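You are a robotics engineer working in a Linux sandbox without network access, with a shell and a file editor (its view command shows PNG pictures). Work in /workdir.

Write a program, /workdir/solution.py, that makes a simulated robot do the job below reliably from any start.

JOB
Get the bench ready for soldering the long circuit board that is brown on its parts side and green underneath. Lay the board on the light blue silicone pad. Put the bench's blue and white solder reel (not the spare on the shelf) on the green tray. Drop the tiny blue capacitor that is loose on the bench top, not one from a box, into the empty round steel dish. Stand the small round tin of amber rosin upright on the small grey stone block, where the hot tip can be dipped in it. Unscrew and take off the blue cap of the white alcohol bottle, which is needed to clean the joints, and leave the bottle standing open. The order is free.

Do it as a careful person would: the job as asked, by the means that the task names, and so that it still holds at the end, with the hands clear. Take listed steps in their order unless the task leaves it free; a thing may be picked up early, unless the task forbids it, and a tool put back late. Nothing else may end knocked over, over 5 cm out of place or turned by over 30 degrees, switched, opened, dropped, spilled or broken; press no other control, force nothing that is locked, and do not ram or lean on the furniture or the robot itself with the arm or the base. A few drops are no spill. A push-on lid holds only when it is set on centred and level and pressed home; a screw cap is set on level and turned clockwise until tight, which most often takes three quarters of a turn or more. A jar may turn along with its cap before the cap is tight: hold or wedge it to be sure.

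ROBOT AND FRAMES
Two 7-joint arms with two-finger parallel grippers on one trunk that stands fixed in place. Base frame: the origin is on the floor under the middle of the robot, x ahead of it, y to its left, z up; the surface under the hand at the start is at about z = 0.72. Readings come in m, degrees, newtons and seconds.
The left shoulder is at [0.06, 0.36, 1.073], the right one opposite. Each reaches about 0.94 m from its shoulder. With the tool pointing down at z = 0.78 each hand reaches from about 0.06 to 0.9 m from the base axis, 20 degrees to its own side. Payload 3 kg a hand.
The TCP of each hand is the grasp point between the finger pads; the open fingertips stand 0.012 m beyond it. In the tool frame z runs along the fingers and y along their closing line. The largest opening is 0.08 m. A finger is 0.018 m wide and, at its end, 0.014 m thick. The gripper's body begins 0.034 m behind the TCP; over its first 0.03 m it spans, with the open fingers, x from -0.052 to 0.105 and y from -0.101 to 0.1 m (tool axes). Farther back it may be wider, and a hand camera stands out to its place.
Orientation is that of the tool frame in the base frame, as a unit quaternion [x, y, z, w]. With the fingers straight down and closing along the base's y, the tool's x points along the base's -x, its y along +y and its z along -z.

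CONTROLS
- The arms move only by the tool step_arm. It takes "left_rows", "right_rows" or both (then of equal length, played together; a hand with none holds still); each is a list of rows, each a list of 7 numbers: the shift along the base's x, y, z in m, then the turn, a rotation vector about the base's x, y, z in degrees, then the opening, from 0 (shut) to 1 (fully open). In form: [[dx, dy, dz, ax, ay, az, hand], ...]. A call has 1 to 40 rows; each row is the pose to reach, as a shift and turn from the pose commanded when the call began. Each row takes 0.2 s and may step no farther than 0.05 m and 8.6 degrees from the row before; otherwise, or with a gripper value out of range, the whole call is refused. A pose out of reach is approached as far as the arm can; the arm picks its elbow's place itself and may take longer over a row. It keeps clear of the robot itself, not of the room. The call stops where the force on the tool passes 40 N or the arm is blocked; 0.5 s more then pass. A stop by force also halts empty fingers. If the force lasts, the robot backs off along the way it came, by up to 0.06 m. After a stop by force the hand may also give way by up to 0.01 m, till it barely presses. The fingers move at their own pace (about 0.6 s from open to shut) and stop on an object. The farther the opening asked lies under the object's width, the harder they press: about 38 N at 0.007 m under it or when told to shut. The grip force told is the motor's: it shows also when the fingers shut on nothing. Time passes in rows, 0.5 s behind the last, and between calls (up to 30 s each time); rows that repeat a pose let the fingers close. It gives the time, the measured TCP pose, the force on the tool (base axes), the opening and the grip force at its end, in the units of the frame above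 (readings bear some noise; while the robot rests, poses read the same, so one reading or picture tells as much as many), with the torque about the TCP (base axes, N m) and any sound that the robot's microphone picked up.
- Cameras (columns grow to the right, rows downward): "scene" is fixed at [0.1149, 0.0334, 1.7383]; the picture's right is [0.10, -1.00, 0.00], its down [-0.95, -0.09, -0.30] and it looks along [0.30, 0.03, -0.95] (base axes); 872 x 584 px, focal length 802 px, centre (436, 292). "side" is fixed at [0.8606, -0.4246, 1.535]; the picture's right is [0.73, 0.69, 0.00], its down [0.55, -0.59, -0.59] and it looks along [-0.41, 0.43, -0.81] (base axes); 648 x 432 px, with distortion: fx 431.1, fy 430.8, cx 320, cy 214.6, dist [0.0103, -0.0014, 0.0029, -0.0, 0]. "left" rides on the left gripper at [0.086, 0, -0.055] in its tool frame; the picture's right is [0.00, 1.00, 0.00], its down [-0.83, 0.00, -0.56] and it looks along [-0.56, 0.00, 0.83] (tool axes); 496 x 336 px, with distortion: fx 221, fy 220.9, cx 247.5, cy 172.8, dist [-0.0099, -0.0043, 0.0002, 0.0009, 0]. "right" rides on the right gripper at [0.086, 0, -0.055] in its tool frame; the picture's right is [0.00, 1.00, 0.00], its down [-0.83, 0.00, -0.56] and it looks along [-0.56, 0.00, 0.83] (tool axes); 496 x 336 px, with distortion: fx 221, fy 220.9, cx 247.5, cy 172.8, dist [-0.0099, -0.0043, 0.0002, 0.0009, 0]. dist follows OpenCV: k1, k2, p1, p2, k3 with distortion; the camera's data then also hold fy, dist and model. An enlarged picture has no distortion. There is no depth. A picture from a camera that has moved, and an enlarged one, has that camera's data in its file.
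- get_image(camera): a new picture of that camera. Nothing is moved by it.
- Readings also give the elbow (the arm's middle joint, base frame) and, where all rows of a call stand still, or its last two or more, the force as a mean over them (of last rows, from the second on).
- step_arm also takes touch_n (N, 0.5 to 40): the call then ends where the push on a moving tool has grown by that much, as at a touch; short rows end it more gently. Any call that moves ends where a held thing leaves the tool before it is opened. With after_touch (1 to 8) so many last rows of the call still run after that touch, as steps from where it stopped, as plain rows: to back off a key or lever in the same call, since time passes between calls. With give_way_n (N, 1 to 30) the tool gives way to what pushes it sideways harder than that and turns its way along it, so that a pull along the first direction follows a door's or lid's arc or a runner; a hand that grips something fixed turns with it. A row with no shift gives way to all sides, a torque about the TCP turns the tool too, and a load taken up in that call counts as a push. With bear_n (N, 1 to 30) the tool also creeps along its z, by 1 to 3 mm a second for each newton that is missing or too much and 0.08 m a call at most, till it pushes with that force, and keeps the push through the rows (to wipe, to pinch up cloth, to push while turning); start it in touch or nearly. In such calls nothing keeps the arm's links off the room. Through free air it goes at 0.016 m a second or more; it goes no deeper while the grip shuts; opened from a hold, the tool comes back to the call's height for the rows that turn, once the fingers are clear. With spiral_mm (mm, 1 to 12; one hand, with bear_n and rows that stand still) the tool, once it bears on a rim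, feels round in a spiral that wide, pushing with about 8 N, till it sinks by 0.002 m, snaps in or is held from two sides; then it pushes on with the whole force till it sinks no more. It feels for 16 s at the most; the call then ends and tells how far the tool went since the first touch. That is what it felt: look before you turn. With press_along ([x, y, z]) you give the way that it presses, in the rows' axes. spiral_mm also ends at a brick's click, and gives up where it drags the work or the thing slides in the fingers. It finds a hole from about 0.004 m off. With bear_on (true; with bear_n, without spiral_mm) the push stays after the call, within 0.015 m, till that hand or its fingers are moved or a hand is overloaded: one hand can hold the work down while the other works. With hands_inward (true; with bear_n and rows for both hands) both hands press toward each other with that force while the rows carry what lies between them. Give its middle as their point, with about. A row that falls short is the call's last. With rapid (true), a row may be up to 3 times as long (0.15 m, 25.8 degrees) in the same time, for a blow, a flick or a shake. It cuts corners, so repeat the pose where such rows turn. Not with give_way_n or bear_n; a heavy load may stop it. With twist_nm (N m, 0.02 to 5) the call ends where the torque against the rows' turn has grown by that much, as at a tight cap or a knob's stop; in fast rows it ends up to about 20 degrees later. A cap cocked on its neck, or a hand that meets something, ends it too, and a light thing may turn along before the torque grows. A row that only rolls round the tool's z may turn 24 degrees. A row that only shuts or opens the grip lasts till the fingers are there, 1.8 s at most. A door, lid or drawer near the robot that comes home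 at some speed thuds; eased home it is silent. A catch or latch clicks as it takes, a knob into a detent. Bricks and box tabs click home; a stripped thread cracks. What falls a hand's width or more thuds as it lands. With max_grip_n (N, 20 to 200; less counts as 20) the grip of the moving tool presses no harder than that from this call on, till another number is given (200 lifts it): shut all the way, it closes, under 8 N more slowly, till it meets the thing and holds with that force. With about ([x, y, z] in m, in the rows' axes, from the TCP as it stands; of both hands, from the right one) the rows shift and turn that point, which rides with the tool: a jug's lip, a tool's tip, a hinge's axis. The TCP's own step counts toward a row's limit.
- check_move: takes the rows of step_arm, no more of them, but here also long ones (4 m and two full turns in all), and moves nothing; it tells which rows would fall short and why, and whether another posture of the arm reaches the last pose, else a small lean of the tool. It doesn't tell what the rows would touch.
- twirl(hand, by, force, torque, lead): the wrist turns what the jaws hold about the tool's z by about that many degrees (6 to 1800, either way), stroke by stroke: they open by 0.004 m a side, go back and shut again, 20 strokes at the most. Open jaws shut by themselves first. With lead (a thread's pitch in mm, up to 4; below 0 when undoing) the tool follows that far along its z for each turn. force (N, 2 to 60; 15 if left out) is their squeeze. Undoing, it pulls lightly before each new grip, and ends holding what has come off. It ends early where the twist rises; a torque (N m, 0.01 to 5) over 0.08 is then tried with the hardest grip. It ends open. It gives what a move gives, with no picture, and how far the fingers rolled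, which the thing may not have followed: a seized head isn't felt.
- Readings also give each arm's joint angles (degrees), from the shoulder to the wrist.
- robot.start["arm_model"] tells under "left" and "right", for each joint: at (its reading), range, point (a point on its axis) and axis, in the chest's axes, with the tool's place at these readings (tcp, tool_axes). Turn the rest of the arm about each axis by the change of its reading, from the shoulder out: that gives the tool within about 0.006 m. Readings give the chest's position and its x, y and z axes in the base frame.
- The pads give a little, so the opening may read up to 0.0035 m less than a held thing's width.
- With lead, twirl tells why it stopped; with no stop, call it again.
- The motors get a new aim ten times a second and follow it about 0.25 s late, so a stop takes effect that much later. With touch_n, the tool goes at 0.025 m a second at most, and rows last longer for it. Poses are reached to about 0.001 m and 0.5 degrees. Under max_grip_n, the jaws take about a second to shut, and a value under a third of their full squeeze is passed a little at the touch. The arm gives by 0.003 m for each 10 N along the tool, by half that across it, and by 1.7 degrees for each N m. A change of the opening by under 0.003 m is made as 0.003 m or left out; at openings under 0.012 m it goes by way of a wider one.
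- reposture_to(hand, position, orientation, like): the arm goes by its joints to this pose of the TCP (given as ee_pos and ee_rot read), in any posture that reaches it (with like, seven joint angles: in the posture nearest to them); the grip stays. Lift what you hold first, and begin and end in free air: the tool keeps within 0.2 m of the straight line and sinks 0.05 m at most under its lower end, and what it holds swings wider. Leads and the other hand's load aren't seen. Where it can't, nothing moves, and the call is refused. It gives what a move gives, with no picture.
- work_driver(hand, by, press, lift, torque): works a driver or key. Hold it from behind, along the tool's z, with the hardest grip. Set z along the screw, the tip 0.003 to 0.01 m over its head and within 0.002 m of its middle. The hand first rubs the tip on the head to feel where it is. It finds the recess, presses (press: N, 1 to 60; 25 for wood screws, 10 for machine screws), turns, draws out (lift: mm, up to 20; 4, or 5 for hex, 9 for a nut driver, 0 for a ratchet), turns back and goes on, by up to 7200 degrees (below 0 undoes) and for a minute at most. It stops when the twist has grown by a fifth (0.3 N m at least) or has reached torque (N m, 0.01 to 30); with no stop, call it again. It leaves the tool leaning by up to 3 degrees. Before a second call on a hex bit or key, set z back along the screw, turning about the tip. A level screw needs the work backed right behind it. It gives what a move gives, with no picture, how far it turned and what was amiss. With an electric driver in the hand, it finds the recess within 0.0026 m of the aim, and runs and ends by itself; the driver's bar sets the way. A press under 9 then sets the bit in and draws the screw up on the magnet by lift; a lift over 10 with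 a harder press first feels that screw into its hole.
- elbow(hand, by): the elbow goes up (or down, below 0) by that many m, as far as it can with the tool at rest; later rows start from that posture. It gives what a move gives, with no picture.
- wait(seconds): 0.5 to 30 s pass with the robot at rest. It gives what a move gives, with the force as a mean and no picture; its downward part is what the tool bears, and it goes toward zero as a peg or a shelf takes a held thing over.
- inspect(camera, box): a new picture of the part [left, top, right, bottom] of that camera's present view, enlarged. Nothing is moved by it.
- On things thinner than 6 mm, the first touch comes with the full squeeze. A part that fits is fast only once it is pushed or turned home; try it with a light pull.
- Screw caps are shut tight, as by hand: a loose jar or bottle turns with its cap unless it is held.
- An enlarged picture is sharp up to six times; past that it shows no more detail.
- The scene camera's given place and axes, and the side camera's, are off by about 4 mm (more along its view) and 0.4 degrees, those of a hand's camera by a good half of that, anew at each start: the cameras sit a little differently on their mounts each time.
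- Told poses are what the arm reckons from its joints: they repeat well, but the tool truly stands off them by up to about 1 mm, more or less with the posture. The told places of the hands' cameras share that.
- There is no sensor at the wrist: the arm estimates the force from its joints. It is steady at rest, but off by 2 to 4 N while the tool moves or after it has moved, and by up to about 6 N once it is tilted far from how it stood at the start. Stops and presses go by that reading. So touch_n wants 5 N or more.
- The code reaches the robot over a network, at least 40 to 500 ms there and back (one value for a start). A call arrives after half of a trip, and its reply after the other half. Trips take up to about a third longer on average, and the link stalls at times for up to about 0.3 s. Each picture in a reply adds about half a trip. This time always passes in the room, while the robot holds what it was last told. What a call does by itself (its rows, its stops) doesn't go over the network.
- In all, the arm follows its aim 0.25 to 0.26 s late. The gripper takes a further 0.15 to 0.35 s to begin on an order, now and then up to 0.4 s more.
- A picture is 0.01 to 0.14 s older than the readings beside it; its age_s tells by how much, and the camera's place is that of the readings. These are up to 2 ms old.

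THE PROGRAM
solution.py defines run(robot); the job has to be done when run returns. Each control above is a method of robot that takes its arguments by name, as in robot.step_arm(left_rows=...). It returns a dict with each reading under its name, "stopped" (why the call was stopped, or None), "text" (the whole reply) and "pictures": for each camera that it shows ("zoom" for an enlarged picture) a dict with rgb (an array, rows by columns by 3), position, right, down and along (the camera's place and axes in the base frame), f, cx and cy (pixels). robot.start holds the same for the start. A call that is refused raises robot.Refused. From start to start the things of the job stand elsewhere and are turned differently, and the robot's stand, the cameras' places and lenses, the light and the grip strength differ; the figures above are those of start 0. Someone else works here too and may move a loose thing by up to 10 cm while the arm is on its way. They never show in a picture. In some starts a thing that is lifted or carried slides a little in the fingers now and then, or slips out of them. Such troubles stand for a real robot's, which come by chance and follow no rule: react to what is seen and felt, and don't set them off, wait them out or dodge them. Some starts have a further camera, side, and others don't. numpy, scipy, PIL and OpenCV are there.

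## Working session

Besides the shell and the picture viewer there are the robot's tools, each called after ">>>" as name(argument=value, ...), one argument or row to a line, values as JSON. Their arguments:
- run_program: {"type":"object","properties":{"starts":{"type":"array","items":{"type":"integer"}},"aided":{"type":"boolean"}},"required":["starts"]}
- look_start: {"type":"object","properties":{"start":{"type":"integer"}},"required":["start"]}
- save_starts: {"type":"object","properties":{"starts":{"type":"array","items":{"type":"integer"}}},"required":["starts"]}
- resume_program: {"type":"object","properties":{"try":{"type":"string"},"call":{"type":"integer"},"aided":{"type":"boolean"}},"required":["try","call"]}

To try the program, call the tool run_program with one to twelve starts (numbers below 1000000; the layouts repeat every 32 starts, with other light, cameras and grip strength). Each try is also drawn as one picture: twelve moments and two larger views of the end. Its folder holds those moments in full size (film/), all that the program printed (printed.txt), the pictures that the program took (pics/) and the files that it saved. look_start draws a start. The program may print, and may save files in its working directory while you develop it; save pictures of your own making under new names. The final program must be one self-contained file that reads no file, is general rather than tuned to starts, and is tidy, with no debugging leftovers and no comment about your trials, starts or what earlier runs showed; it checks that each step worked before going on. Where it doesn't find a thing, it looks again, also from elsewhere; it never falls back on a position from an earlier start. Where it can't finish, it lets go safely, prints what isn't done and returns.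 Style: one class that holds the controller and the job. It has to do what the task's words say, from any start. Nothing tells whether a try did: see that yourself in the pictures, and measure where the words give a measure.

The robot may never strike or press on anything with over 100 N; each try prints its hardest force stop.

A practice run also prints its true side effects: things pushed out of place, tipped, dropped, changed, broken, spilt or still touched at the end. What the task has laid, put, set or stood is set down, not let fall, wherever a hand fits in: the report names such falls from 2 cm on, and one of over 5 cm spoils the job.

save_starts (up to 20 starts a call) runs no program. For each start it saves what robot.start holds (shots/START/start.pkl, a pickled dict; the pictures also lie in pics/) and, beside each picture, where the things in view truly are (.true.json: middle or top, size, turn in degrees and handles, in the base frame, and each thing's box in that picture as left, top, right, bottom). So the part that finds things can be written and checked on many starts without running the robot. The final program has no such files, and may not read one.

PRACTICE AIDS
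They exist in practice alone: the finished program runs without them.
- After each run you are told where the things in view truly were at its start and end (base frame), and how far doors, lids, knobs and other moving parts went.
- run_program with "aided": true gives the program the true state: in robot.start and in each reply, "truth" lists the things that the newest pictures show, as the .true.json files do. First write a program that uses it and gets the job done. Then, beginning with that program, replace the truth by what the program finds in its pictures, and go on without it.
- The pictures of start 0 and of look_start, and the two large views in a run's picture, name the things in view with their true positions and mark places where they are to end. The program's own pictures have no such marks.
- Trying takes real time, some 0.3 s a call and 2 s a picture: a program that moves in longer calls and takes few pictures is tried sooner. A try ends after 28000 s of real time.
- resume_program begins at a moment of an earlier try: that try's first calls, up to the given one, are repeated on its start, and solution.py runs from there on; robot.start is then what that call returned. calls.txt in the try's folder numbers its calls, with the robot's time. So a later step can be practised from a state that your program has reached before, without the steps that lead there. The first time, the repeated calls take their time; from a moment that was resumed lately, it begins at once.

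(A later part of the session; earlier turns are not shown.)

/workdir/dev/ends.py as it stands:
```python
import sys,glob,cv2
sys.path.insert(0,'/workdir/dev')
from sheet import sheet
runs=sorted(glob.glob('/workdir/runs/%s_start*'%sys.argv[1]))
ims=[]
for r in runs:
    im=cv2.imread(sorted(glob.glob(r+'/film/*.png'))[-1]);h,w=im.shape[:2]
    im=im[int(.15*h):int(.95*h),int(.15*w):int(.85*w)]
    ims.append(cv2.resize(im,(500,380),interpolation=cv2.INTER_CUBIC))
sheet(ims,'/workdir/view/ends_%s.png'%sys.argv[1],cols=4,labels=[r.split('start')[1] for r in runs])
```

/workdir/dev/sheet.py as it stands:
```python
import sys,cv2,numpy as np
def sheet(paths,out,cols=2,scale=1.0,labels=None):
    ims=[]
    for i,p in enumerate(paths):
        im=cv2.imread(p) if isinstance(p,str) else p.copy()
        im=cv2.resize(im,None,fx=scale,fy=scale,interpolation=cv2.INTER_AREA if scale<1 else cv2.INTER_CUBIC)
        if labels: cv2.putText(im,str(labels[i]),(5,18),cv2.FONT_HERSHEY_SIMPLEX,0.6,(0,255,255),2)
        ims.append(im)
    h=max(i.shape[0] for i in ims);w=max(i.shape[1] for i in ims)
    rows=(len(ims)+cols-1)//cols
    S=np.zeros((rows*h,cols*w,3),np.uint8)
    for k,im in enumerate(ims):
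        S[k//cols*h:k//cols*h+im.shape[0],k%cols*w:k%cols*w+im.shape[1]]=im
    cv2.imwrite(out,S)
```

>>> run_program(
  starts=[277,278,279,280,281,282,284,285,286,287],
)

```text
start 277: the program ran to its end; ended at 360 s after 197 calls; force stops 0; side effects: none; picture: runs/040_start277/film.png
truly, at the start (base frame, m): green control board middle [0.378, 0.169, 0.728], turned 81.0 degrees; blue silicone heat pad middle [0.416, -0.038, 0.724], turned 159.0 degrees; solder reel middle [0.522, -0.163, 0.73], turned 101.0 degrees; green tray top [0.433, -0.333, 0.722], turned -1.0 degrees; new blue capacitor middle [0.455, 0.285, 0.726], turned -135.0 degrees; steel dish middle [0.566, 0.343, 0.736], turned -95.0 degrees; rosin tin middle [0.664, -0.35, 0.732], turned 54.0 degrees; grey abrasive block middle [0.559, -0.34, 0.727], turned -134.0 degrees; alcohol bottle middle [0.36, -0.22, 0.781], turned 48.0 degrees; alcohol bottle cap middle [0.36, -0.22, 0.838], turned 48.0 degrees; gun trigger middle [0.709, 0.14, 0.746], slid to -0.0 (shut 0.0, open 0.005); red test probe middle [0.666, 0.239, 0.725], turned -100.0 degrees; black test probe middle [0.648, 0.26, 0.725], turned -107.0 degrees; soldering gun middle [0.72, 0.128, 0.746], turned 78.0 degrees; green tray middle [0.433, -0.333, 0.727], turned -1.0 degrees; blue screwdriver middle [0.877, 0.147, 0.726], turned -7.0 degrees
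truly, at the end (base frame, m): green control board middle [0.416, -0.037, 0.736], turned 99.0 degrees; blue silicone heat pad middle [0.416, -0.037, 0.724], turned 158.0 degrees; solder reel middle [0.432, -0.319, 0.732], turned 91.0 degrees; green tray top [0.433, -0.333, 0.722], turned -1.0 degrees; new blue capacitor middle [0.566, 0.342, 0.73], turned -119.0 degrees; steel dish middle [0.566, 0.343, 0.736], turned -95.0 degrees; rosin tin middle [0.559, -0.339, 0.746], turned 54.0 degrees; grey abrasive block middle [0.559, -0.34, 0.727], turned -134.0 degrees; alcohol bottle middle [0.361, -0.221, 0.781], turned 57.0 degrees
truly, parts that move: gun trigger slides from 0 (shut) to 5 (open) mm: -0 at the start, -0 to -0 on the way, -0 at the end; right crocodile clip turns from 0 (shut) to 24 (open) degrees: -0 at the start, -0 to -0 on the way, -0 at the end; right clip arm turns from 0 (shut) to 60 (open) degrees: -0 at the start, -0 to -0 on the way, -0 at the end; red socket switch turns from -12 (shut) to 12 (open) degrees: 12 at the start, 12 to 12 on the way, 12 at the end
The bench is ready.

start 278: the program ran to its end; ended at 355 s after 199 calls; force stops 0; side effects: none; picture: runs/040_start278/film.png
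truly, at the start (base frame, m): green control board middle [0.399, 0.11, 0.728], turned -137.0 degrees; blue silicone heat pad middle [0.406, -0.22, 0.724], turned -80.0 degrees; solder reel middle [0.476, -0.121, 0.73], turned -87.0 degrees; green tray top [0.449, -0.339, 0.722], turned 1.0 degrees; new blue capacitor middle [0.444, 0.005, 0.726], turned 144.0 degrees; steel dish middle [0.504, 0.305, 0.736], turned -15.0 degrees; rosin tin middle [0.687, -0.165, 0.732], turned -18.0 degrees; grey abrasive block middle [0.771, -0.269, 0.727], turned 0.0 degrees; alcohol bottle middle [0.523, -0.014, 0.781], turned -154.0 degrees; green tray middle [0.449, -0.339, 0.727], turned 1.0 degrees; alcohol bottle cap middle [0.523, -0.014, 0.838], turned -154.0 degrees; gun trigger middle [0.71, 0.143, 0.746], slid to -0.0 (shut 0.0, open 0.005); soldering gun middle [0.721, 0.131, 0.746], turned 80.0 degrees; soldering gun cord middle [0.678, -0.373, 0.725]; red test probe middle [0.664, 0.241, 0.725], turned -98.0 degrees; black test probe middle [0.645, 0.26, 0.725], turned -105.0 degrees
truly, at the end (base frame, m): green control board middle [0.405, -0.218, 0.736], turned -170.0 degrees; blue silicone heat pad middle [0.406, -0.22, 0.724], turned -80.0 degrees; solder reel middle [0.446, -0.349, 0.732], turned -105.0 degrees; green tray top [0.449, -0.339, 0.722], turned 1.0 degrees; new blue capacitor middle [0.504, 0.305, 0.73], turned -147.0 degrees; steel dish middle [0.504, 0.304, 0.736], turned -15.0 degrees; rosin tin middle [0.769, -0.268, 0.746], turned -33.0 degrees; grey abrasive block middle [0.771, -0.269, 0.727], turned 0.0 degrees; alcohol bottle middle [0.523, -0.016, 0.781], turned -147.0 degrees
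truly, parts that move: gun trigger slides from 0 (shut) to 5 (open) mm: -0 at the start, -0 to -0 on the way, -0 at the end; right crocodile clip turns from 0 (shut) to 24 (open) degrees: -0 at the start, -0 to -0 on the way, -0 at the end; right clip arm turns from 0 (shut) to 60 (open) degrees: -0 at the start, -0 to -0 on the way, -0 at the end
The bench is ready.

start 279: the program ran to its end; ended at 362 s after 217 calls; force stops 0; side effects: none; picture: runs/040_start279/film.png
truly, at the start (base frame, m): green control board middle [0.43, 0.114, 0.728], turned 14.0 degrees; blue silicone heat pad middle [0.401, -0.069, 0.724], turned 23.0 degrees; solder reel middle [0.559, -0.209, 0.73], turned -90.0 degrees; green tray top [0.478, -0.337, 0.722], turned 0.0 degrees; new blue capacitor middle [0.577, 0.204, 0.726], turned 11.0 degrees; steel dish middle [0.492, 0.317, 0.736], turned -154.0 degrees; rosin tin middle [0.686, -0.202, 0.732], turned -38.0 degrees; grey abrasive block middle [0.535, -0.128, 0.727], turned -129.0 degrees; alcohol bottle middle [0.512, 0.005, 0.781], turned -66.0 degrees; alcohol bottle cap middle [0.512, 0.005, 0.838], turned -66.0 degrees; bulged capacitor middle [0.467, 0.117, 0.728], turned 14.0 degrees; black test probe middle [0.69, 0.257, 0.725], turned -106.0 degrees; red test probe middle [0.708, 0.237, 0.725], turned -99.0 degrees; gun trigger middle [0.752, 0.137, 0.746], slid to -0.0 (shut 0.0, open 0.005); soldering gun cord middle [0.706, -0.377, 0.725]; green tray middle [0.478, -0.337, 0.727], turned 0.0 degrees
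truly, at the end (base frame, m): green control board middle [0.396, -0.069, 0.736], turned -85.0 degrees; blue silicone heat pad middle [0.401, -0.069, 0.724], turned 23.0 degrees; solder reel middle [0.476, -0.348, 0.732], turned -106.0 degrees; green tray top [0.478, -0.337, 0.722], turned 0.0 degrees; new blue capacitor middle [0.493, 0.317, 0.73], turned 34.0 degrees; steel dish middle [0.492, 0.317, 0.736], turned -154.0 degrees; rosin tin middle [0.534, -0.127, 0.746], turned -69.0 degrees; grey abrasive block middle [0.535, -0.128, 0.727], turned -129.0 degrees; alcohol bottle middle [0.511, 0.004, 0.781], turned -68.0 degrees
truly, parts that move: gun trigger slides from 0 (shut) to 5 (open) mm: -0 at the start, -0 to -0 on the way, -0 at the end; right crocodile clip turns from 0 (shut) to 24 (open) degrees: -0 at the start, -0 to -0 on the way, -0 at the end; tweezers leg turns from 0 (shut) to 3 (open) degrees: -0 at the start, -0 to -0 on the way, -0 at the end; long-nose pliers handle turns from 0 (shut) to 38 (open) degrees: -0 at the start, -0 to -0 on the way, -0 at the end
The bench is ready.

start 280: the program ran to its end; ended at 432 s after 196 calls; force stops 0; side effects: none; picture: runs/040_start280/film.png
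truly, at the start (base frame, m): green control board middle [0.458, 0.317, 0.728], turned 168.0 degrees; blue silicone heat pad middle [0.482, -0.056, 0.724], turned 154.0 degrees; solder reel middle [0.45, -0.161, 0.73], turned 19.0 degrees; green tray top [0.467, -0.287, 0.722], turned -2.0 degrees; new blue capacitor middle [0.574, 0.434, 0.726], turned -66.0 degrees; steel dish middle [0.413, 0.198, 0.736], turned -36.0 degrees; rosin tin middle [0.582, 0.112, 0.732], turned 143.0 degrees; grey abrasive block middle [0.902, -0.186, 0.727], turned 75.0 degrees; alcohol bottle middle [0.576, -0.035, 0.781], turned -157.0 degrees; alcohol bottle cap middle [0.576, -0.035, 0.838], turned -157.0 degrees; green tray middle [0.467, -0.287, 0.727], turned -2.0 degrees; gun trigger middle [0.757, 0.177, 0.746], slid to -0.0 (shut 0.0, open 0.005); black test probe middle [0.699, 0.299, 0.725], turned -108.0 degrees; red test probe middle [0.716, 0.278, 0.725], turned -101.0 degrees; soldering gun cord middle [0.693, -0.335, 0.725]; soldering gun middle [0.767, 0.165, 0.746], turned 76.0 degrees
truly, at the end (base frame, m): green control board middle [0.483, -0.056, 0.736], turned 64.0 degrees; blue silicone heat pad middle [0.482, -0.056, 0.724], turned 154.0 degrees; solder reel middle [0.476, -0.281, 0.732], turned 33.0 degrees; green tray top [0.467, -0.287, 0.722], turned -2.0 degrees; new blue capacitor middle [0.408, 0.198, 0.73], turned -99.0 degrees; steel dish middle [0.413, 0.198, 0.736], turned -36.0 degrees; rosin tin middle [0.903, -0.186, 0.746], turned 129.0 degrees; grey abrasive block middle [0.902, -0.186, 0.727], turned 75.0 degrees; alcohol bottle middle [0.577, -0.035, 0.781], turned -157.0 degrees
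truly, parts that move: gun trigger slides from 0 (shut) to 5 (open) mm: -0 at the start, -0 to -0 on the way, -0 at the end; right crocodile clip turns from 0 (shut) to 24 (open) degrees: -0 at the start, -0 to -0 on the way, -0 at the end; tweezers leg turns from 0 (shut) to 3 (open) degrees: -0 at the start, -0 to -0 on the way, -0 at the end
The bench is ready.

start 281: the program ran to its end; ended at 385 s after 196 calls; force stops 0; side effects: none; picture: runs/040_start281/film.png
truly, at the start (base frame, m): green control board middle [0.386, -0.029, 0.728], turned 123.0 degrees; blue silicone heat pad middle [0.377, -0.206, 0.724], turned -122.0 degrees; solder reel middle [0.505, -0.24, 0.73], turned 22.0 degrees; green tray top [0.422, -0.353, 0.722], turned -5.0 degrees; new blue capacitor middle [0.544, 0.028, 0.726], turned 145.0 degrees; steel dish middle [0.44, 0.304, 0.736], turned -114.0 degrees; rosin tin middle [0.818, -0.322, 0.732], turned -143.0 degrees; grey abrasive block middle [0.695, -0.256, 0.727], turned 6.0 degrees; alcohol bottle middle [0.473, 0.123, 0.781], turned 59.0 degrees; alcohol bottle cap middle [0.473, 0.123, 0.838], turned 59.0 degrees; gun trigger middle [0.734, 0.097, 0.746], slid to -0.0 (shut 0.0, open 0.005); red test probe middle [0.699, 0.2, 0.725], turned -104.0 degrees; soldering gun middle [0.744, 0.085, 0.746], turned 73.0 degrees; black test probe middle [0.682, 0.221, 0.725], turned -111.0 degrees; soldering gun cord middle [0.647, -0.411, 0.725]; green tray middle [0.422, -0.353, 0.727], turned -5.0 degrees
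truly, at the end (base frame, m): green control board middle [0.376, -0.206, 0.736], turned 148.0 degrees; blue silicone heat pad middle [0.377, -0.206, 0.724], turned -122.0 degrees; solder reel middle [0.432, -0.344, 0.732], turned 36.0 degrees; green tray top [0.422, -0.353, 0.722], turned -5.0 degrees; new blue capacitor middle [0.439, 0.305, 0.73], turned 160.0 degrees; steel dish middle [0.44, 0.305, 0.736], turned -114.0 degrees; rosin tin middle [0.695, -0.254, 0.746], turned -143.0 degrees; grey abrasive block middle [0.695, -0.256, 0.727], turned 6.0 degrees; alcohol bottle middle [0.472, 0.122, 0.781], turned 60.0 degrees
truly, parts that move: gun trigger slides from 0 (shut) to 5 (open) mm: -0 at the start, -0 to -0 on the way, -0 at the end; long-nose pliers handle turns from 0 (shut) to 38 (open) degrees: -0 at the start, -0 to -0 on the way, -0 at the end; right crocodile clip turns from 0 (shut) to 24 (open) degrees: -0 at the start, -0 to -0 on the way, -0 at the end; tweezers leg turns from 0 (shut) to 3 (open) degrees: -0 at the start, -0 to -0 on the way, -0 at the end
The bench is ready.

start 282: the program ran to its end; ended at 383 s after 192 calls; force stops 0; side effects: none; picture: runs/040_start282/film.png
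truly, at the start (base frame, m): green control board middle [0.437, 0.061, 0.728], turned 15.0 degrees; blue silicone heat pad middle [0.381, -0.061, 0.724], turned 0.0 degrees; solder reel middle [0.455, -0.205, 0.73], turned -174.0 degrees; green tray top [0.415, -0.318, 0.722], turned -4.0 degrees; new blue capacitor middle [0.609, 0.263, 0.726], turned 58.0 degrees; steel dish middle [0.525, 0.288, 0.736], turned -118.0 degrees; rosin tin middle [0.66, -0.164, 0.732], turned 28.0 degrees; grey abrasive block middle [0.757, -0.344, 0.727], turned -40.0 degrees; alcohol bottle middle [0.508, -0.053, 0.781], turned -141.0 degrees; soldering gun cord middle [0.64, -0.373, 0.725]; alcohol bottle cap middle [0.508, -0.053, 0.838], turned -141.0 degrees; black test probe middle [0.667, 0.26, 0.725], turned -110.0 degrees; gun trigger middle [0.721, 0.136, 0.746], slid to -0.0 (shut 0.0, open 0.005); red test probe middle [0.684, 0.238, 0.725], turned -103.0 degrees; bulged capacitor middle [0.473, 0.064, 0.728], turned 15.0 degrees; green tray middle [0.415, -0.318, 0.727], turned -4.0 degrees
truly, at the end (base frame, m): green control board middle [0.381, -0.06, 0.736], turned 75.0 degrees; blue silicone heat pad middle [0.381, -0.061, 0.724], turned 0.0 degrees; solder reel middle [0.408, -0.321, 0.732], turned -154.0 degrees; green tray top [0.415, -0.318, 0.722], turned -4.0 degrees; new blue capacitor middle [0.525, 0.288, 0.73], turned 58.0 degrees; steel dish middle [0.525, 0.288, 0.736], turned -118.0 degrees; rosin tin middle [0.757, -0.343, 0.746], turned 14.0 degrees; grey abrasive block middle [0.758, -0.344, 0.727], turned -40.0 degrees; alcohol bottle middle [0.509, -0.053, 0.781], turned -143.0 degrees
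truly, parts that move: gun trigger slides from 0 (shut) to 5 (open) mm: -0 at the start, -0 to -0 on the way, -0 at the end; right crocodile clip turns from 0 (shut) to 24 (open) degrees: -0 at the start, -0 to -0 on the way, -0 at the end; right clip arm turns from 0 (shut) to 60 (open) degrees: -0 at the start, -0 to -0 on the way, -0 at the end; tweezers leg turns from 0 (shut) to 3 (open) degrees: -0 at the start, -0 to -0 on the way, -0 at the end; red socket switch turns from -12 (shut) to 12 (open) degrees: 12 at the start, 12 to 12 on the way, 12 at the end; long-nose pliers handle turns from 0 (shut) to 38 (open) degrees: -0 at the start, -0 to -0 on the way, -0 at the end
The bench is ready.

start 284: the program ran to its end; ended at 395 s after 195 calls; force stops 0; side effects: none; picture: runs/040_start284/film.png
truly, at the start (base frame, m): green control board middle [0.438, 0.079, 0.728], turned 62.0 degrees; blue silicone heat pad middle [0.524, -0.211, 0.724], turned -102.0 degrees; solder reel middle [0.518, -0.064, 0.73], turned -76.0 degrees; green tray top [0.47, -0.331, 0.722], turned 2.0 degrees; new blue capacitor middle [0.586, 0.054, 0.726], turned 33.0 degrees; steel dish middle [0.392, 0.333, 0.736], turned 126.0 degrees; rosin tin middle [0.692, -0.039, 0.732], turned -139.0 degrees; grey abrasive block middle [0.739, -0.121, 0.727], turned 96.0 degrees; alcohol bottle middle [0.368, -0.111, 0.781], turned -84.0 degrees; bulged capacitor middle [0.46, 0.108, 0.728], turned 62.0 degrees; green tray middle [0.47, -0.331, 0.727], turned 2.0 degrees; alcohol bottle cap middle [0.368, -0.111, 0.838], turned -84.0 degrees; soldering gun cord middle [0.7, -0.362, 0.725]; black test probe middle [0.66, 0.27, 0.725], turned -104.0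 degrees; red test probe middle [0.678, 0.251, 0.725], turned -97.0 degrees; gun trigger middle [0.726, 0.153, 0.746], slid to -0.0 (shut 0.0, open 0.005)
truly, at the end (base frame, m): green control board middle [0.524, -0.211, 0.736], turned -11.0 degrees; blue silicone heat pad middle [0.524, -0.211, 0.724], turned -102.0 degrees; solder reel middle [0.469, -0.341, 0.732], turned -101.0 degrees; green tray top [0.47, -0.331, 0.722], turned 2.0 degrees; new blue capacitor middle [0.392, 0.332, 0.73], turned 63.0 degrees; steel dish middle [0.392, 0.333, 0.736], turned 126.0 degrees; rosin tin middle [0.739, -0.121, 0.746], turned -153.0 degrees; grey abrasive block middle [0.739, -0.121, 0.727], turned 96.0 degrees; alcohol bottle middle [0.367, -0.11, 0.781], turned -86.0 degrees
truly, parts that move: gun trigger slides from 0 (shut) to 5 (open) mm: -0 at the start, -0 to -0 on the way, -0 at the end; right crocodile clip turns from 0 (shut) to 24 (open) degrees: -0 at the start, -0 to -0 on the way, -0 at the end; right clip arm turns from 0 (shut) to 60 (open) degrees: -0 at the start, -0 to -0 on the way, -0 at the end; tweezers leg turns from 0 (shut) to 3 (open) degrees: -0 at the start, -0 to -0 on the way, -0 at the end
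The bench is ready.

start 285: the program ran to its end; ended at 339 s after 197 calls; force stops 0; side effects: none; picture: runs/040_start285/film.png
truly, at the start (base frame, m): green control board middle [0.577, 0.222, 0.728], turned 91.0 degrees; blue silicone heat pad middle [0.421, 0.146, 0.724], turned 117.0 degrees; solder reel middle [0.429, -0.098, 0.73], turned -165.0 degrees; green tray top [0.454, -0.309, 0.722], turned -6.0 degrees; new blue capacitor middle [0.525, -0.013, 0.726], turned 110.0 degrees; steel dish middle [0.489, 0.327, 0.736], turned -167.0 degrees; rosin tin middle [0.597, -0.011, 0.732], turned 70.0 degrees; grey abrasive block middle [0.761, -0.33, 0.727], turned 129.0 degrees; alcohol bottle middle [0.541, -0.157, 0.781], turned 142.0 degrees; alcohol bottle cap middle [0.541, -0.157, 0.838], turned 142.0 degrees; green tray middle [0.454, -0.309, 0.727], turned -6.0 degrees; soldering gun cord middle [0.678, -0.371, 0.725]; bulged capacitor middle [0.583, 0.258, 0.728], turned 91.0 degrees; gun trigger middle [0.772, 0.136, 0.746], slid to -0.0 (shut 0.0, open 0.005); cleaning brush middle [0.719, -0.511, 0.727], turned -108.0 degrees; black test probe middle [0.722, 0.261, 0.725], turned -112.0 degrees
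truly, at the end (base frame, m): green control board middle [0.42, 0.148, 0.736], turned 27.0 degrees; blue silicone heat pad middle [0.421, 0.146, 0.724], turned 117.0 degrees; solder reel middle [0.447, -0.301, 0.732], turned 140.0 degrees; green tray top [0.454, -0.309, 0.722], turned -6.0 degrees; new blue capacitor middle [0.488, 0.326, 0.73], turned 141.0 degrees; steel dish middle [0.489, 0.327, 0.736], turned -167.0 degrees; rosin tin middle [0.76, -0.329, 0.746], turned 40.0 degrees; grey abrasive block middle [0.761, -0.33, 0.727], turned 129.0 degrees; alcohol bottle middle [0.541, -0.157, 0.781], turned 143.0 degrees
truly, parts that move: gun trigger slides from 0 (shut) to 5 (open) mm: -0 at the start, -0 to -0 on the way, -0 at the end; red socket switch turns from -12 (shut) to 12 (open) degrees: 12 at the start, 12 to 12 on the way, 12 at the end
The bench is ready.

start 286: the program ran to its end; ended at 355 s after 215 calls; force stops 0; side effects: none; picture: runs/040_start286/film.png
truly, at the start (base frame, m): green control board middle [0.478, 0.159, 0.728], turned 63.0 degrees; blue silicone heat pad middle [0.396, -0.098, 0.724], turned 86.0 degrees; solder reel middle [0.496, -0.133, 0.73], turned 115.0 degrees; green tray top [0.42, -0.261, 0.722], turned 1.0 degrees; new blue capacitor middle [0.327, 0.338, 0.726], turned 150.0 degrees; steel dish middle [0.446, 0.393, 0.736], turned -89.0 degrees; rosin tin middle [0.633, -0.018, 0.732], turned -53.0 degrees; grey abrasive block middle [0.703, -0.214, 0.727], turned 170.0 degrees; alcohol bottle middle [0.513, -0.025, 0.781], turned -166.0 degrees; alcohol bottle cap middle [0.513, -0.025, 0.838], turned -166.0 degrees; soldering gun cord middle [0.65, -0.294, 0.725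]; green tray middle [0.42, -0.261, 0.727], turned 1.0 degrees; bulged capacitor middle [0.5, 0.189, 0.728], turned 63.0 degrees; gun trigger middle [0.679, 0.221, 0.746], slid to -0.0 (shut 0.0, open 0.005); black test probe middle [0.614, 0.339, 0.725], turned -105.0 degrees; red test probe middle [0.632, 0.319, 0.725], turned -98.0 degrees
truly, at the end (base frame, m): green control board middle [0.388, -0.085, 0.736], turned -2.0 degrees; blue silicone heat pad middle [0.396, -0.098, 0.724], turned 86.0 degrees; solder reel middle [0.417, -0.251, 0.732], turned 107.0 degrees; green tray top [0.42, -0.261, 0.722], turned 1.0 degrees; new blue capacitor middle [0.446, 0.391, 0.73], turned 108.0 degrees; steel dish middle [0.446, 0.393, 0.736], turned -89.0 degrees; rosin tin middle [0.701, -0.214, 0.746], turned -68.0 degrees; grey abrasive block middle [0.703, -0.214, 0.727], turned 170.0 degrees; alcohol bottle middle [0.512, -0.025, 0.781], turned -166.0 degrees
truly, parts that move: gun trigger slides from 0 (shut) to 5 (open) mm: -0 at the start, -0 to -0 on the way, -0 at the end; right crocodile clip turns from 0 (shut) to 24 (open) degrees: -0 at the start, -0 to -0 on the way, -0 at the end; right clip arm turns from 0 (shut) to 60 (open) degrees: -0 at the start, -0 to -0 on the way, -0 at the end; long-nose pliers handle turns from 0 (shut) to 38 (open) degrees: -0 at the start, -0 to -0 on the way, -0 at the end; stand lens turns from 0 (shut) to 70 (open) degrees: 0 at the start, 0 to 0 on the way, 0 at the end; tweezers leg turns from 0 (shut) to 3 (open) degrees: -0 at the start, -0 to -0 on the way, -0 at the end
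The bench is ready.

start 287: the program ran to its end; ended at 397 s after 198 calls; force stops 0; side effects: none; picture: runs/040_start287/film.png
truly, at the start (base frame, m): green control board middle [0.404, 0.096, 0.728], turned -175.0 degrees; blue silicone heat pad middle [0.505, -0.023, 0.724], turned -172.0 degrees; solder reel middle [0.493, -0.131, 0.73], turned 95.0 degrees; green tray top [0.401, -0.271, 0.722], turned -2.0 degrees; new blue capacitor middle [0.432, 0.027, 0.726], turned 156.0 degrees; steel dish middle [0.331, 0.221, 0.736], turned 22.0 degrees; rosin tin middle [0.719, -0.147, 0.732], turned 82.0 degrees; grey abrasive block middle [0.796, -0.223, 0.727], turned 99.0 degrees; alcohol bottle middle [0.461, 0.181, 0.781], turned -112.0 degrees; alcohol bottle cap middle [0.461, 0.181, 0.838], turned -112.0 degrees; gun trigger middle [0.684, 0.197, 0.746], slid to -0.0 (shut 0.0, open 0.005); green tray middle [0.401, -0.271, 0.727], turned -2.0 degrees; soldering gun middle [0.694, 0.186, 0.746], turned 77.0 degrees; red test probe middle [0.642, 0.298, 0.725], turned -101.0 degrees; black test probe middle [0.624, 0.318, 0.725], turned -107.0 degrees; soldering gun cord middle [0.628, -0.316, 0.725]
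truly, at the end (base frame, m): green control board middle [0.505, -0.022, 0.736], turned 98.0 degrees; blue silicone heat pad middle [0.505, -0.023, 0.724], turned -172.0 degrees; solder reel middle [0.402, -0.258, 0.732], turned 90.0 degrees; green tray top [0.401, -0.271, 0.722], turned -2.0 degrees; new blue capacitor middle [0.33, 0.22, 0.73], turned 170.0 degrees; steel dish middle [0.331, 0.221, 0.736], turned 22.0 degrees; rosin tin middle [0.794, -0.223, 0.746], turned 81.0 degrees; grey abrasive block middle [0.796, -0.223, 0.727], turned 100.0 degrees; alcohol bottle middle [0.459, 0.181, 0.781], turned -106.0 degrees
truly, parts that move: gun trigger slides from 0 (shut) to 5 (open) mm: -0 at the start, -0 to -0 on the way, -0 at the end; right crocodile clip turns from 0 (shut) to 24 (open) degrees: -0 at the start, -0 to -0 on the way, -0 at the end; right clip arm turns from 0 (shut) to 60 (open) degrees: -0 at the start, -0 to -0 on the way, -0 at the end; stand lens turns from 0 (shut) to 70 (open) degrees: 0 at the start, 0 to 0 on the way, 0 at the end; tweezers leg turns from 0 (shut) to 3 (open) degrees: -0 at the start, -0 to -0 on the way, -0 at the end; red socket switch turns from -12 (shut) to 12 (open) degrees: 12 at the start, 12 to 12 on the way, 12 at the end
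The bench is ready.
```

```bash
cd /workdir; python dev/ends.py 039; python dev/ends.py 040; for r in 272 273 276; do echo $r; dev/cc runs/039_start$r 26 160; done; grep -c wait runs/03[89]*/calls.txt runs/040*/calls.txt | grep -v ":0"
```

```text
272
26I0.2 27R21.9 28R3.4 29:1.9 30I0.2 31I0.3 32:2.5 33I0.2 34:3.2 35I0.2 36:4.3 37I0.2 38I0.3 39:1.9 40:1.7 41:3.1 42I0.2 43:2.1 44:1.4 45:1.5 46:2.7 47:1.7 48:1.5 49:1.3 50I0.2 51:5.4 52R3.8 53R3.4 54:2.7 55I0.2 56:2.4 57I0.2 58:3.2 59I0.2 60:4.0 61I0.2 62:1.9 63:1.7 64:4.5 65:1.1 66:2.6 67:1.7 68:1.5 69:1.3 70I0.2 71:5.0 72R2.8 73:2.7 74I0.2 75:2.5 76I0.3 77:3.5 78I0.2 79:5.4 80:2.3 81I0.2 82:3.8 83:1.7 84:2.3 85W1.7 86:2.3 87R2.5 88I0.2 89I0.3 90R3.9 91I0.3 92I0.3 93R1.9 94I0.3 95I0.3 96R2.3 97I0.2 98I0.3 99R4.0 100R3.0 101I0.2 102I0.3 103R3.9 104I0.3 105I0.3 106R2.0 107I0.2 108I0.3 109R2.3 110I0.2 111I0.3 112R12.3 113R3.6 114:1.9 115I0.2 116:2.5 117I0.3 118:3.3 119I0.2 120:4.0 121I0.2 122:1.9 123:1.7 124:2.8 125I0.2 126:1.7 127:1.1 128:2.1 129:2.7 130:1.7 131:1.5 132:1.3 133I0.2 134:3.4 135R2.9 136:1.9 137I0.2 138I0.4 139:2.5 140I0.2 141:3.6 142I0.2 143:5.3 144:2.5 145I0.2 146I0.3 147:3.8 148:1.7 149:4.5 150:1.7 151:1.1 152:2.6 153:1.1 154:1.5 155:1.5 156:1.3 157I0.3 158:2.6 159R3.1 160R4.2
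273
26I0.5 27R23.3 28R3.8 29:2.0 30I0.3 31:2.8 32I0.3 33:3.4 34I0.3 35:4.4 36I0.4 37:2.2 38:1.9 39:2.8 40I0.3 41:2.2 42:1.6 43:1.6 44:2.8 45:1.6 46:1.6 47:1.4 48I0.4 49:6.0 50R3.8 51R4.0 52:2.0 53I0.4 54:2.8 55I0.3 56:3.7 57I0.4 58:5.5 59:2.3 60I0.4 61:4.0 62:1.9 63:5.4 64:2.0 65:1.3 66:1.2 67:2.8 68:1.2 69:2.1 70:1.6 71:1.4 72I0.4 73:6.2 74R6.1 75:2.0 76I0.3 77:2.7 78I0.3 79:3.5 80I0.3 81:4.2 82I0.4 83:2.0 84:1.9 85:3.1 86I0.3 87:2.0 88:1.2 89:2.2 90:2.8 91:1.9 92:1.6 93:1.4 94I0.4 95:3.8 96R2.2 97:2.1 98I0.3 99:3.1 100I0.3 101:3.8 102I0.3 103:4.2 104I0.3 105:2.1 106:1.8 107:2.9 108I0.3 109:2.6 110:2.5 111:1.3 112:1.5 113:1.5 114:4.1 115:1.6 116:2.7 117:1.9 118:1.6 119:2.2 120R2.9 121I0.3 122I0.5 123R3.4 124I0.3 125I0.5 126R2.3 127I0.4 128I0.5 129R2.5 130I0.3 131I0.5 132R4.2 133R2.5 134I0.4 135I0.5 136R3.4 137I0.3 138I0.5 139R2.4 140I0.3 141I0.5 142R2.5 143I0.3 144I0.5 145R8.4 146R3.0 147:2.1 148I0.3 149:3.1 150I0.3 151:3.7 152I0.3 153:4.5 154I0.3 155:2.1 156:1.8 157:2.4 158I0.4 159:2.7 160:2.5
276
26I0.4 27R25.4 28:2.0 29I0.2 30:2.6 31I0.2 32:3.3 33I0.2 34:4.3 35I0.2 36:2.0 37:1.8 38:2.6 39I0.3 40:2.0 41:1.5 42:1.5 43:2.7 44:1.6 45:1.6 46:1.4 47I0.2 48:6.8 49R2.7 50R3.3 51:1.9 52I0.3 53:2.7 54I0.2 55:3.3 56I0.2 57:4.3 58I0.3 59:2.5 60R4.3 61I0.2 62I0.4 63R3.2 64I0.2 65I0.4 66R2.2 67I0.2 68I0.4 69R2.3 70I0.3 71I0.3 72R4.0 73R2.4 74I0.3 75I0.3 76R3.3 77I0.3 78I0.3 79R2.2 80I0.3 81I0.3 82R2.4 83I0.3 84I0.3 85R14.0 86R3.6 87:2.7 88I0.3 89:2.6 90I0.2 91:3.3 92I0.3 93:4.4 94I0.2 95:1.9 96:1.8 97:2.6 98I0.3 99:1.7 100:1.2 101:2.1 102:2.9 103:1.6 104:1.5 105:1.3 106I0.3 107:5.0 108R3.2 109R3.4 110:1.9 111I0.3 112:2.6 113I0.3 114:3.6 115I0.2 116:2.7 117:5.0 118I0.3 119:3.9 120:1.8 121:5.3 122:3.1 123:1.7 124:1.1 125:2.5 126:1.1 127:1.8 128:1.6 129:1.3 130I0.3 131:3.8 132R6.5 133:2.0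 134I0.2 135I0.4 136:2.7 137I0.2 138:3.5 139I0.3 140:4.2 141I0.3 142I0.4 143:1.7 144:1.7 145:5.1 146:1.1 147:2.7 148:1.7 149:1.6 150:1.4 151I0.2 152:2.4 153R4.2 154R3.7 155:2.0 156I0.3 157I0.5 158:6.2 159R3.8 160:1.5
runs/038_start283/calls.txt:2
runs/039_start272/calls.txt:1
runs/040_start279/calls.txt:1
runs/040_start286/calls.txt:1
```

View /workdir/view/ends_039.png

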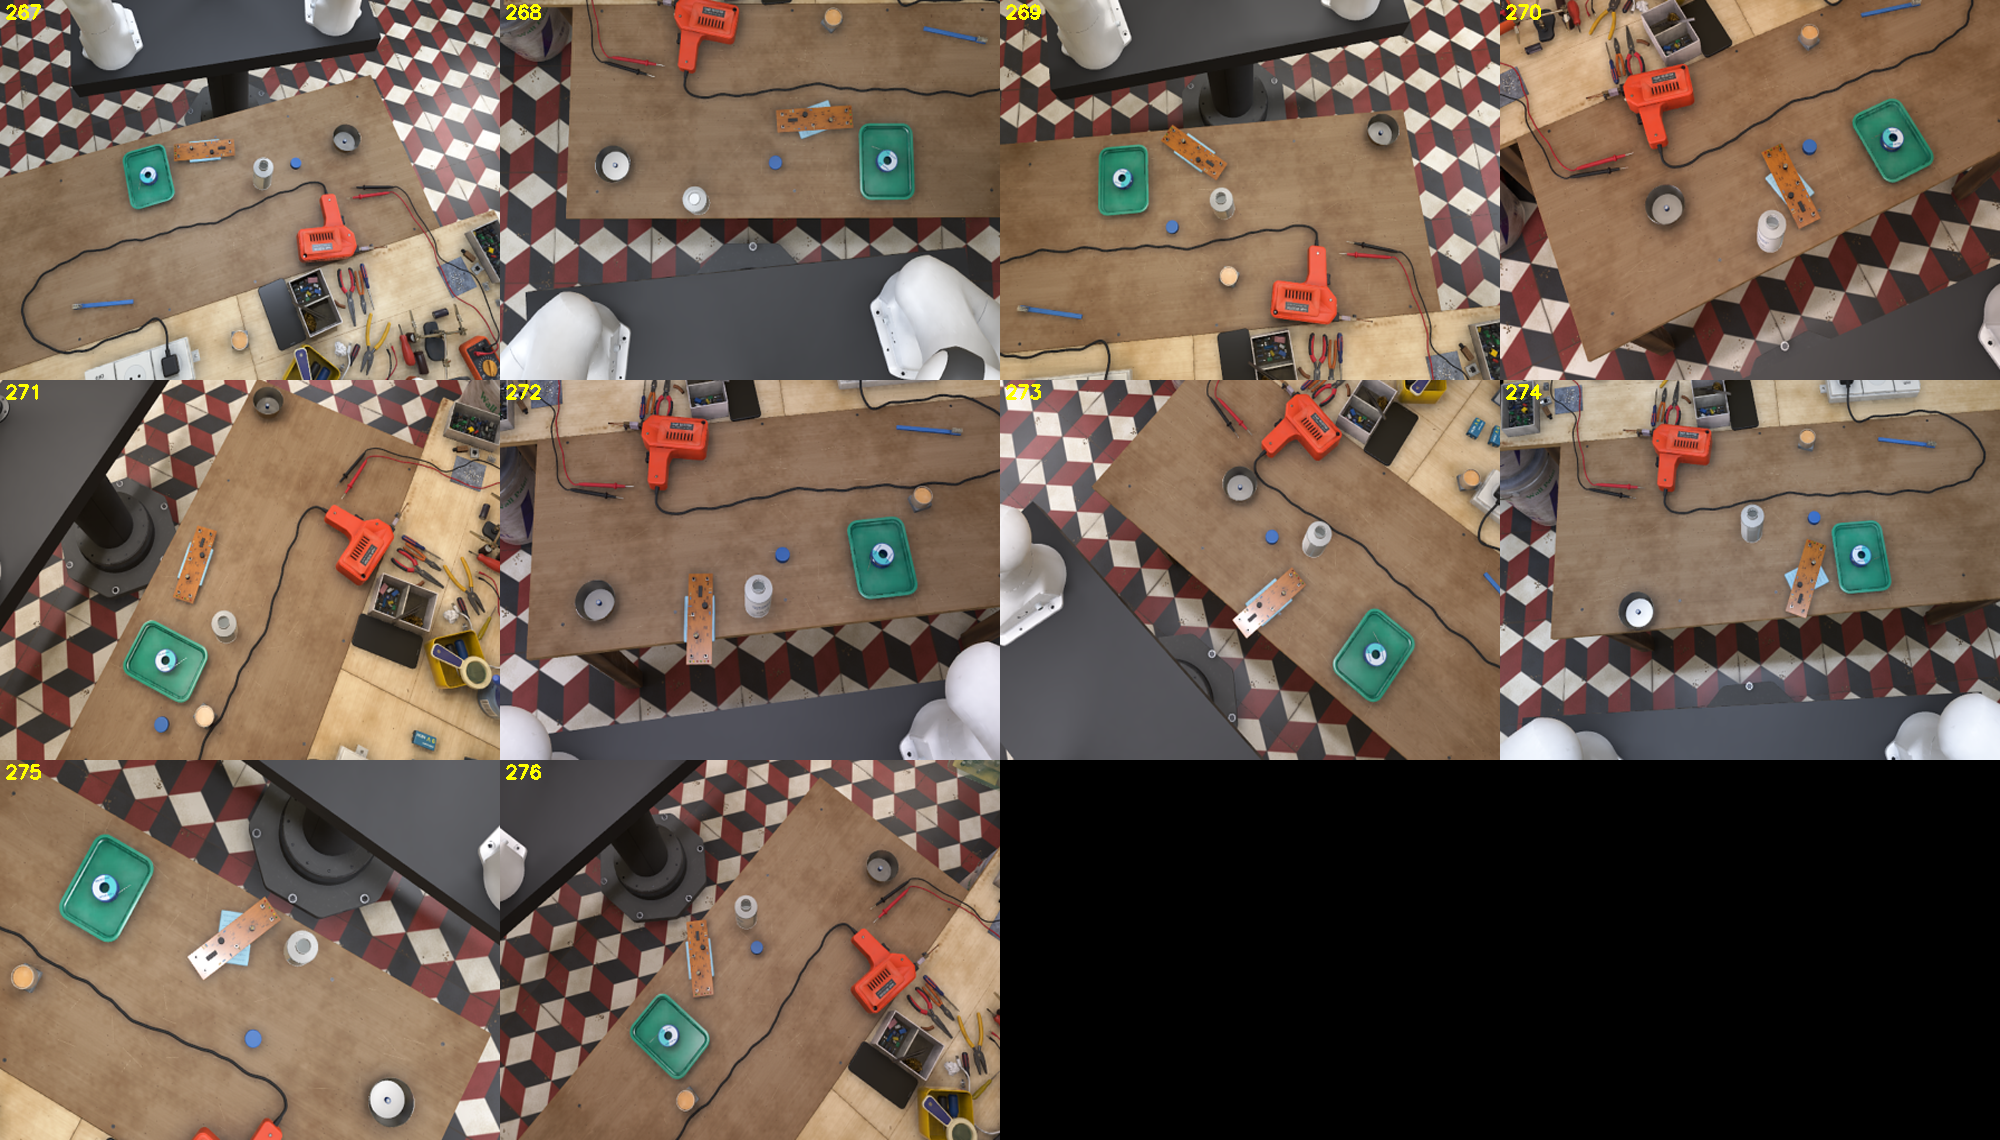

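View /workdir/view/ends_040.png

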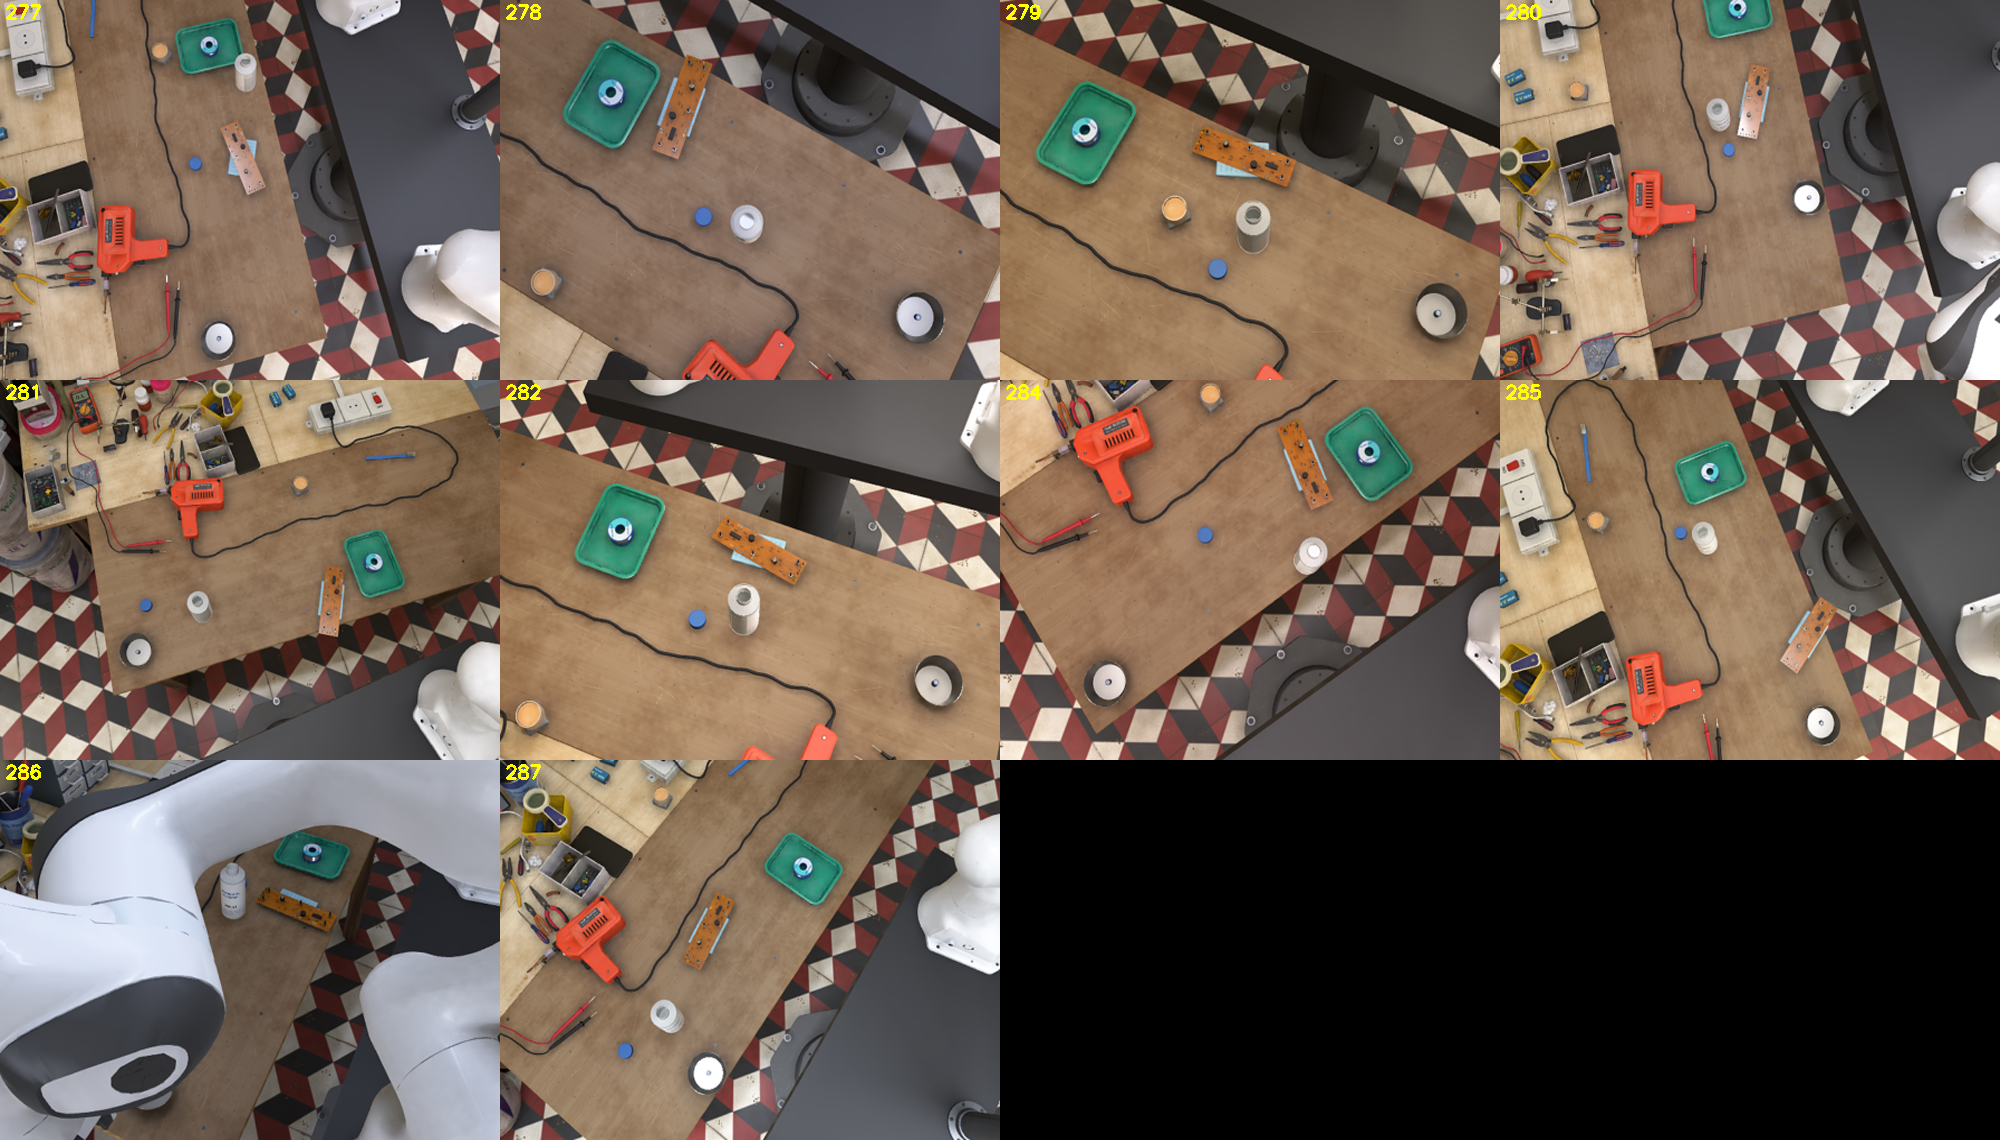

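```bash
cd /workdir; for r in 279 286; do echo $r; dev/cc runs/040_start$r 26 150; done; cat dev/cs2.py; ls runs/039_start273/pics | sed -n '40,80p' | grep png | paste -sd' '
```

```text
279
26I0.1 27R25.4 28:1.7 29I0.1 30:2.3 31I0.1 32:3.0 33I0.1 34:4.0 35I0.1 36:1.7 37:1.6 38:2.9 39I0.1 40:1.8 41:1.0 42:2.4 43:1.6 44:1.3 45:1.2 46I0.1 47:5.8 48R1.7 49:1.8 50I0.0 51:2.4 52I0.0 53:3.1 54I0.1 55:3.8 56I0.1 57:1.7 58:1.5 59:2.6 60I0.0 61:1.8 62:1.3 63:1.3 64:2.2 65:1.6 66:1.4 67:1.2 68I0.0 69:4.8 70R2.4 71R2.9 72:1.8 73I0.1 74:2.4 75I0.0 76:3.4 77I0.1 78:5.1 79:2.3 80I0.0 81:3.7 82:1.6 83:5.1 84:1.0 85:1.7 86W1.6 87:2.0 88R2.3 89I0.1 90I0.1 91R3.0 92I0.1 93I0.1 94R2.0 95I0.1 96I0.1 97R2.1 98I0.1 99I0.1 100R3.7 101R2.4 102I0.1 103I0.1 104R3.0 105I0.1 106I0.1 107R1.8 108I0.1 109I0.1 110R2.2 111I0.0 112I0.1 113R10.2 114R2.4 115:1.8 116I0.1 117I0.1 118I0.2 119I0.1 120:2.3 121I0.1 122:3.0 123I0.1 124:4.0 125I0.1 126:1.7 127:1.6 128:2.5 129I0.1 130:1.4 131:1.0 132:1.9 133:2.5 134:1.3 135:1.4 136:1.2 137I0.1 138:2.2 139R3.5 140:1.4 141I0.1 142I0.2 143:6.0 144R3.6 145:1.4 146I0.0 147I0.2 148I0.2 149I0.1 150I0.1
286
26I0.1 27R23.8 28:1.8 29I0.1 30I0.1 31:2.2 32I0.1 33:3.0 34I0.0 35:3.8 36I0.1 37I0.1 38:1.7 39:1.5 40:2.6 41I0.0 42:1.8 43:1.0 44:2.6 45:1.6 46:1.3 47:1.2 48I0.1 49:4.8 50R3.4 51R3.4 52:1.8 53I0.1 54:2.2 55I0.1 56:3.0 57I0.0 58:3.9 59I0.0 60:1.7 61:1.6 62:2.4 63I0.0 64:1.9 65:1.3 66:1.3 67:2.6 68:1.8 69:1.4 70:1.1 71I0.1 72:3.9 73R3.0 74:1.8 75I0.0 76I0.2 77:2.3 78I0.0 79:3.4 80I0.1 81:5.1 82:2.0 83I0.1 84:3.8 85:1.7 86:4.4 87W1.5 88:2.2 89R1.9 90I0.1 91I0.1 92R3.0 93I0.0 94I0.1 95R1.8 96I0.1 97I0.1 98R2.1 99I0.0 100I0.1 101R3.7 102R3.0 103I0.0 104I0.1 105R3.0 106I0.0 107I0.1 108R2.5 109I0.1 110I0.1 111R2.3 112I0.0 113I0.1 114R9.9 115R2.6 116:1.8 117I0.0 118:2.4 119I0.0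 120:3.1 121I0.1 122:3.8 123I0.1 124I0.2 125:1.4 126:1.6 127:3.3 128I0.1 129:1.5 130:1.0 131:1.9 132:2.2 133:1.0 134:1.6 135:1.4 136:1.1 137I0.1 138:2.2 139R3.7 140:1.4 141I0.0 142I0.2 143I0.1 144:6.0 145R3.5 146:1.5 147I0.1 148I0.1 149I0.1 150:3.3
import sys,glob;from data import load;from sheet import sheet
ims=[]
for a in sys.argv[1:]:
    r,n=a.split(':');ims+=[d['pic']['rgb'][...,::-1].copy() for d in load(sorted(glob.glob('../runs/*'+r+'/pics.pkl'))[-1][:-9]) if d['n']==int(n)][:1]
sheet(ims,'../view/a.png',3,0.7,sys.argv[1:])
032_zoom.png 038_zoom.png 040_zoom.png 043_zoom.png 045_zoom.png 051_zoom.png 061_zoom.png 068_zoom.png 070_zoom.png 073_zoom.png 077_zoom.png 091_zoom.png 096_zoom.png 099_zoom.png 101_zoom.png 104_zoom.png 108_zoom.png 118_zoom.png 122_zoom.png 125_zoom.png 127_zoom.png
```

```bash
cd /workdir; python - <<'E'
import sys,glob,cv2
sys.path.insert(0,'dev')
from sheet import sheet
def pics(run):
    calls=[int(l.split()[0]) for l in open(run+'/calls.txt') if 'inspect' in l]
    return dict(zip(calls,sorted(glob.glob(run+'/pics/*_zoom.png'))))
a=pics('runs/039_start273');b=pics('runs/040_start286');c=pics('runs/039_start272');d=pics('runs/040_start279')
last=sorted(b)[-16:]
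items=[('273:108',a[108]),('273:158',a[158]),('272:78',c[78]),('279:77',d[77]),('286:80',b[80])]+[('286:%d'%k,b[k]) for k in last[:2]+last[4:6]+last[8:10]+last[12:13]]
sheet([cv2.resize(cv2.imread(p),(480,326)) for _,p in items],'view/a.png',cols=4,labels=[l for l,_ in items])
E
cmp solution.py runs/040_start286/solution.py && cmp solution.py dev/v6/job.py && echo same; grep -n -i "trial\|start [0-9]\|debug\|truth\|TODO" solution.py; grep -c "print(" solution.py; grep -c "^class " solution.py
```

```text
same
2
1
```

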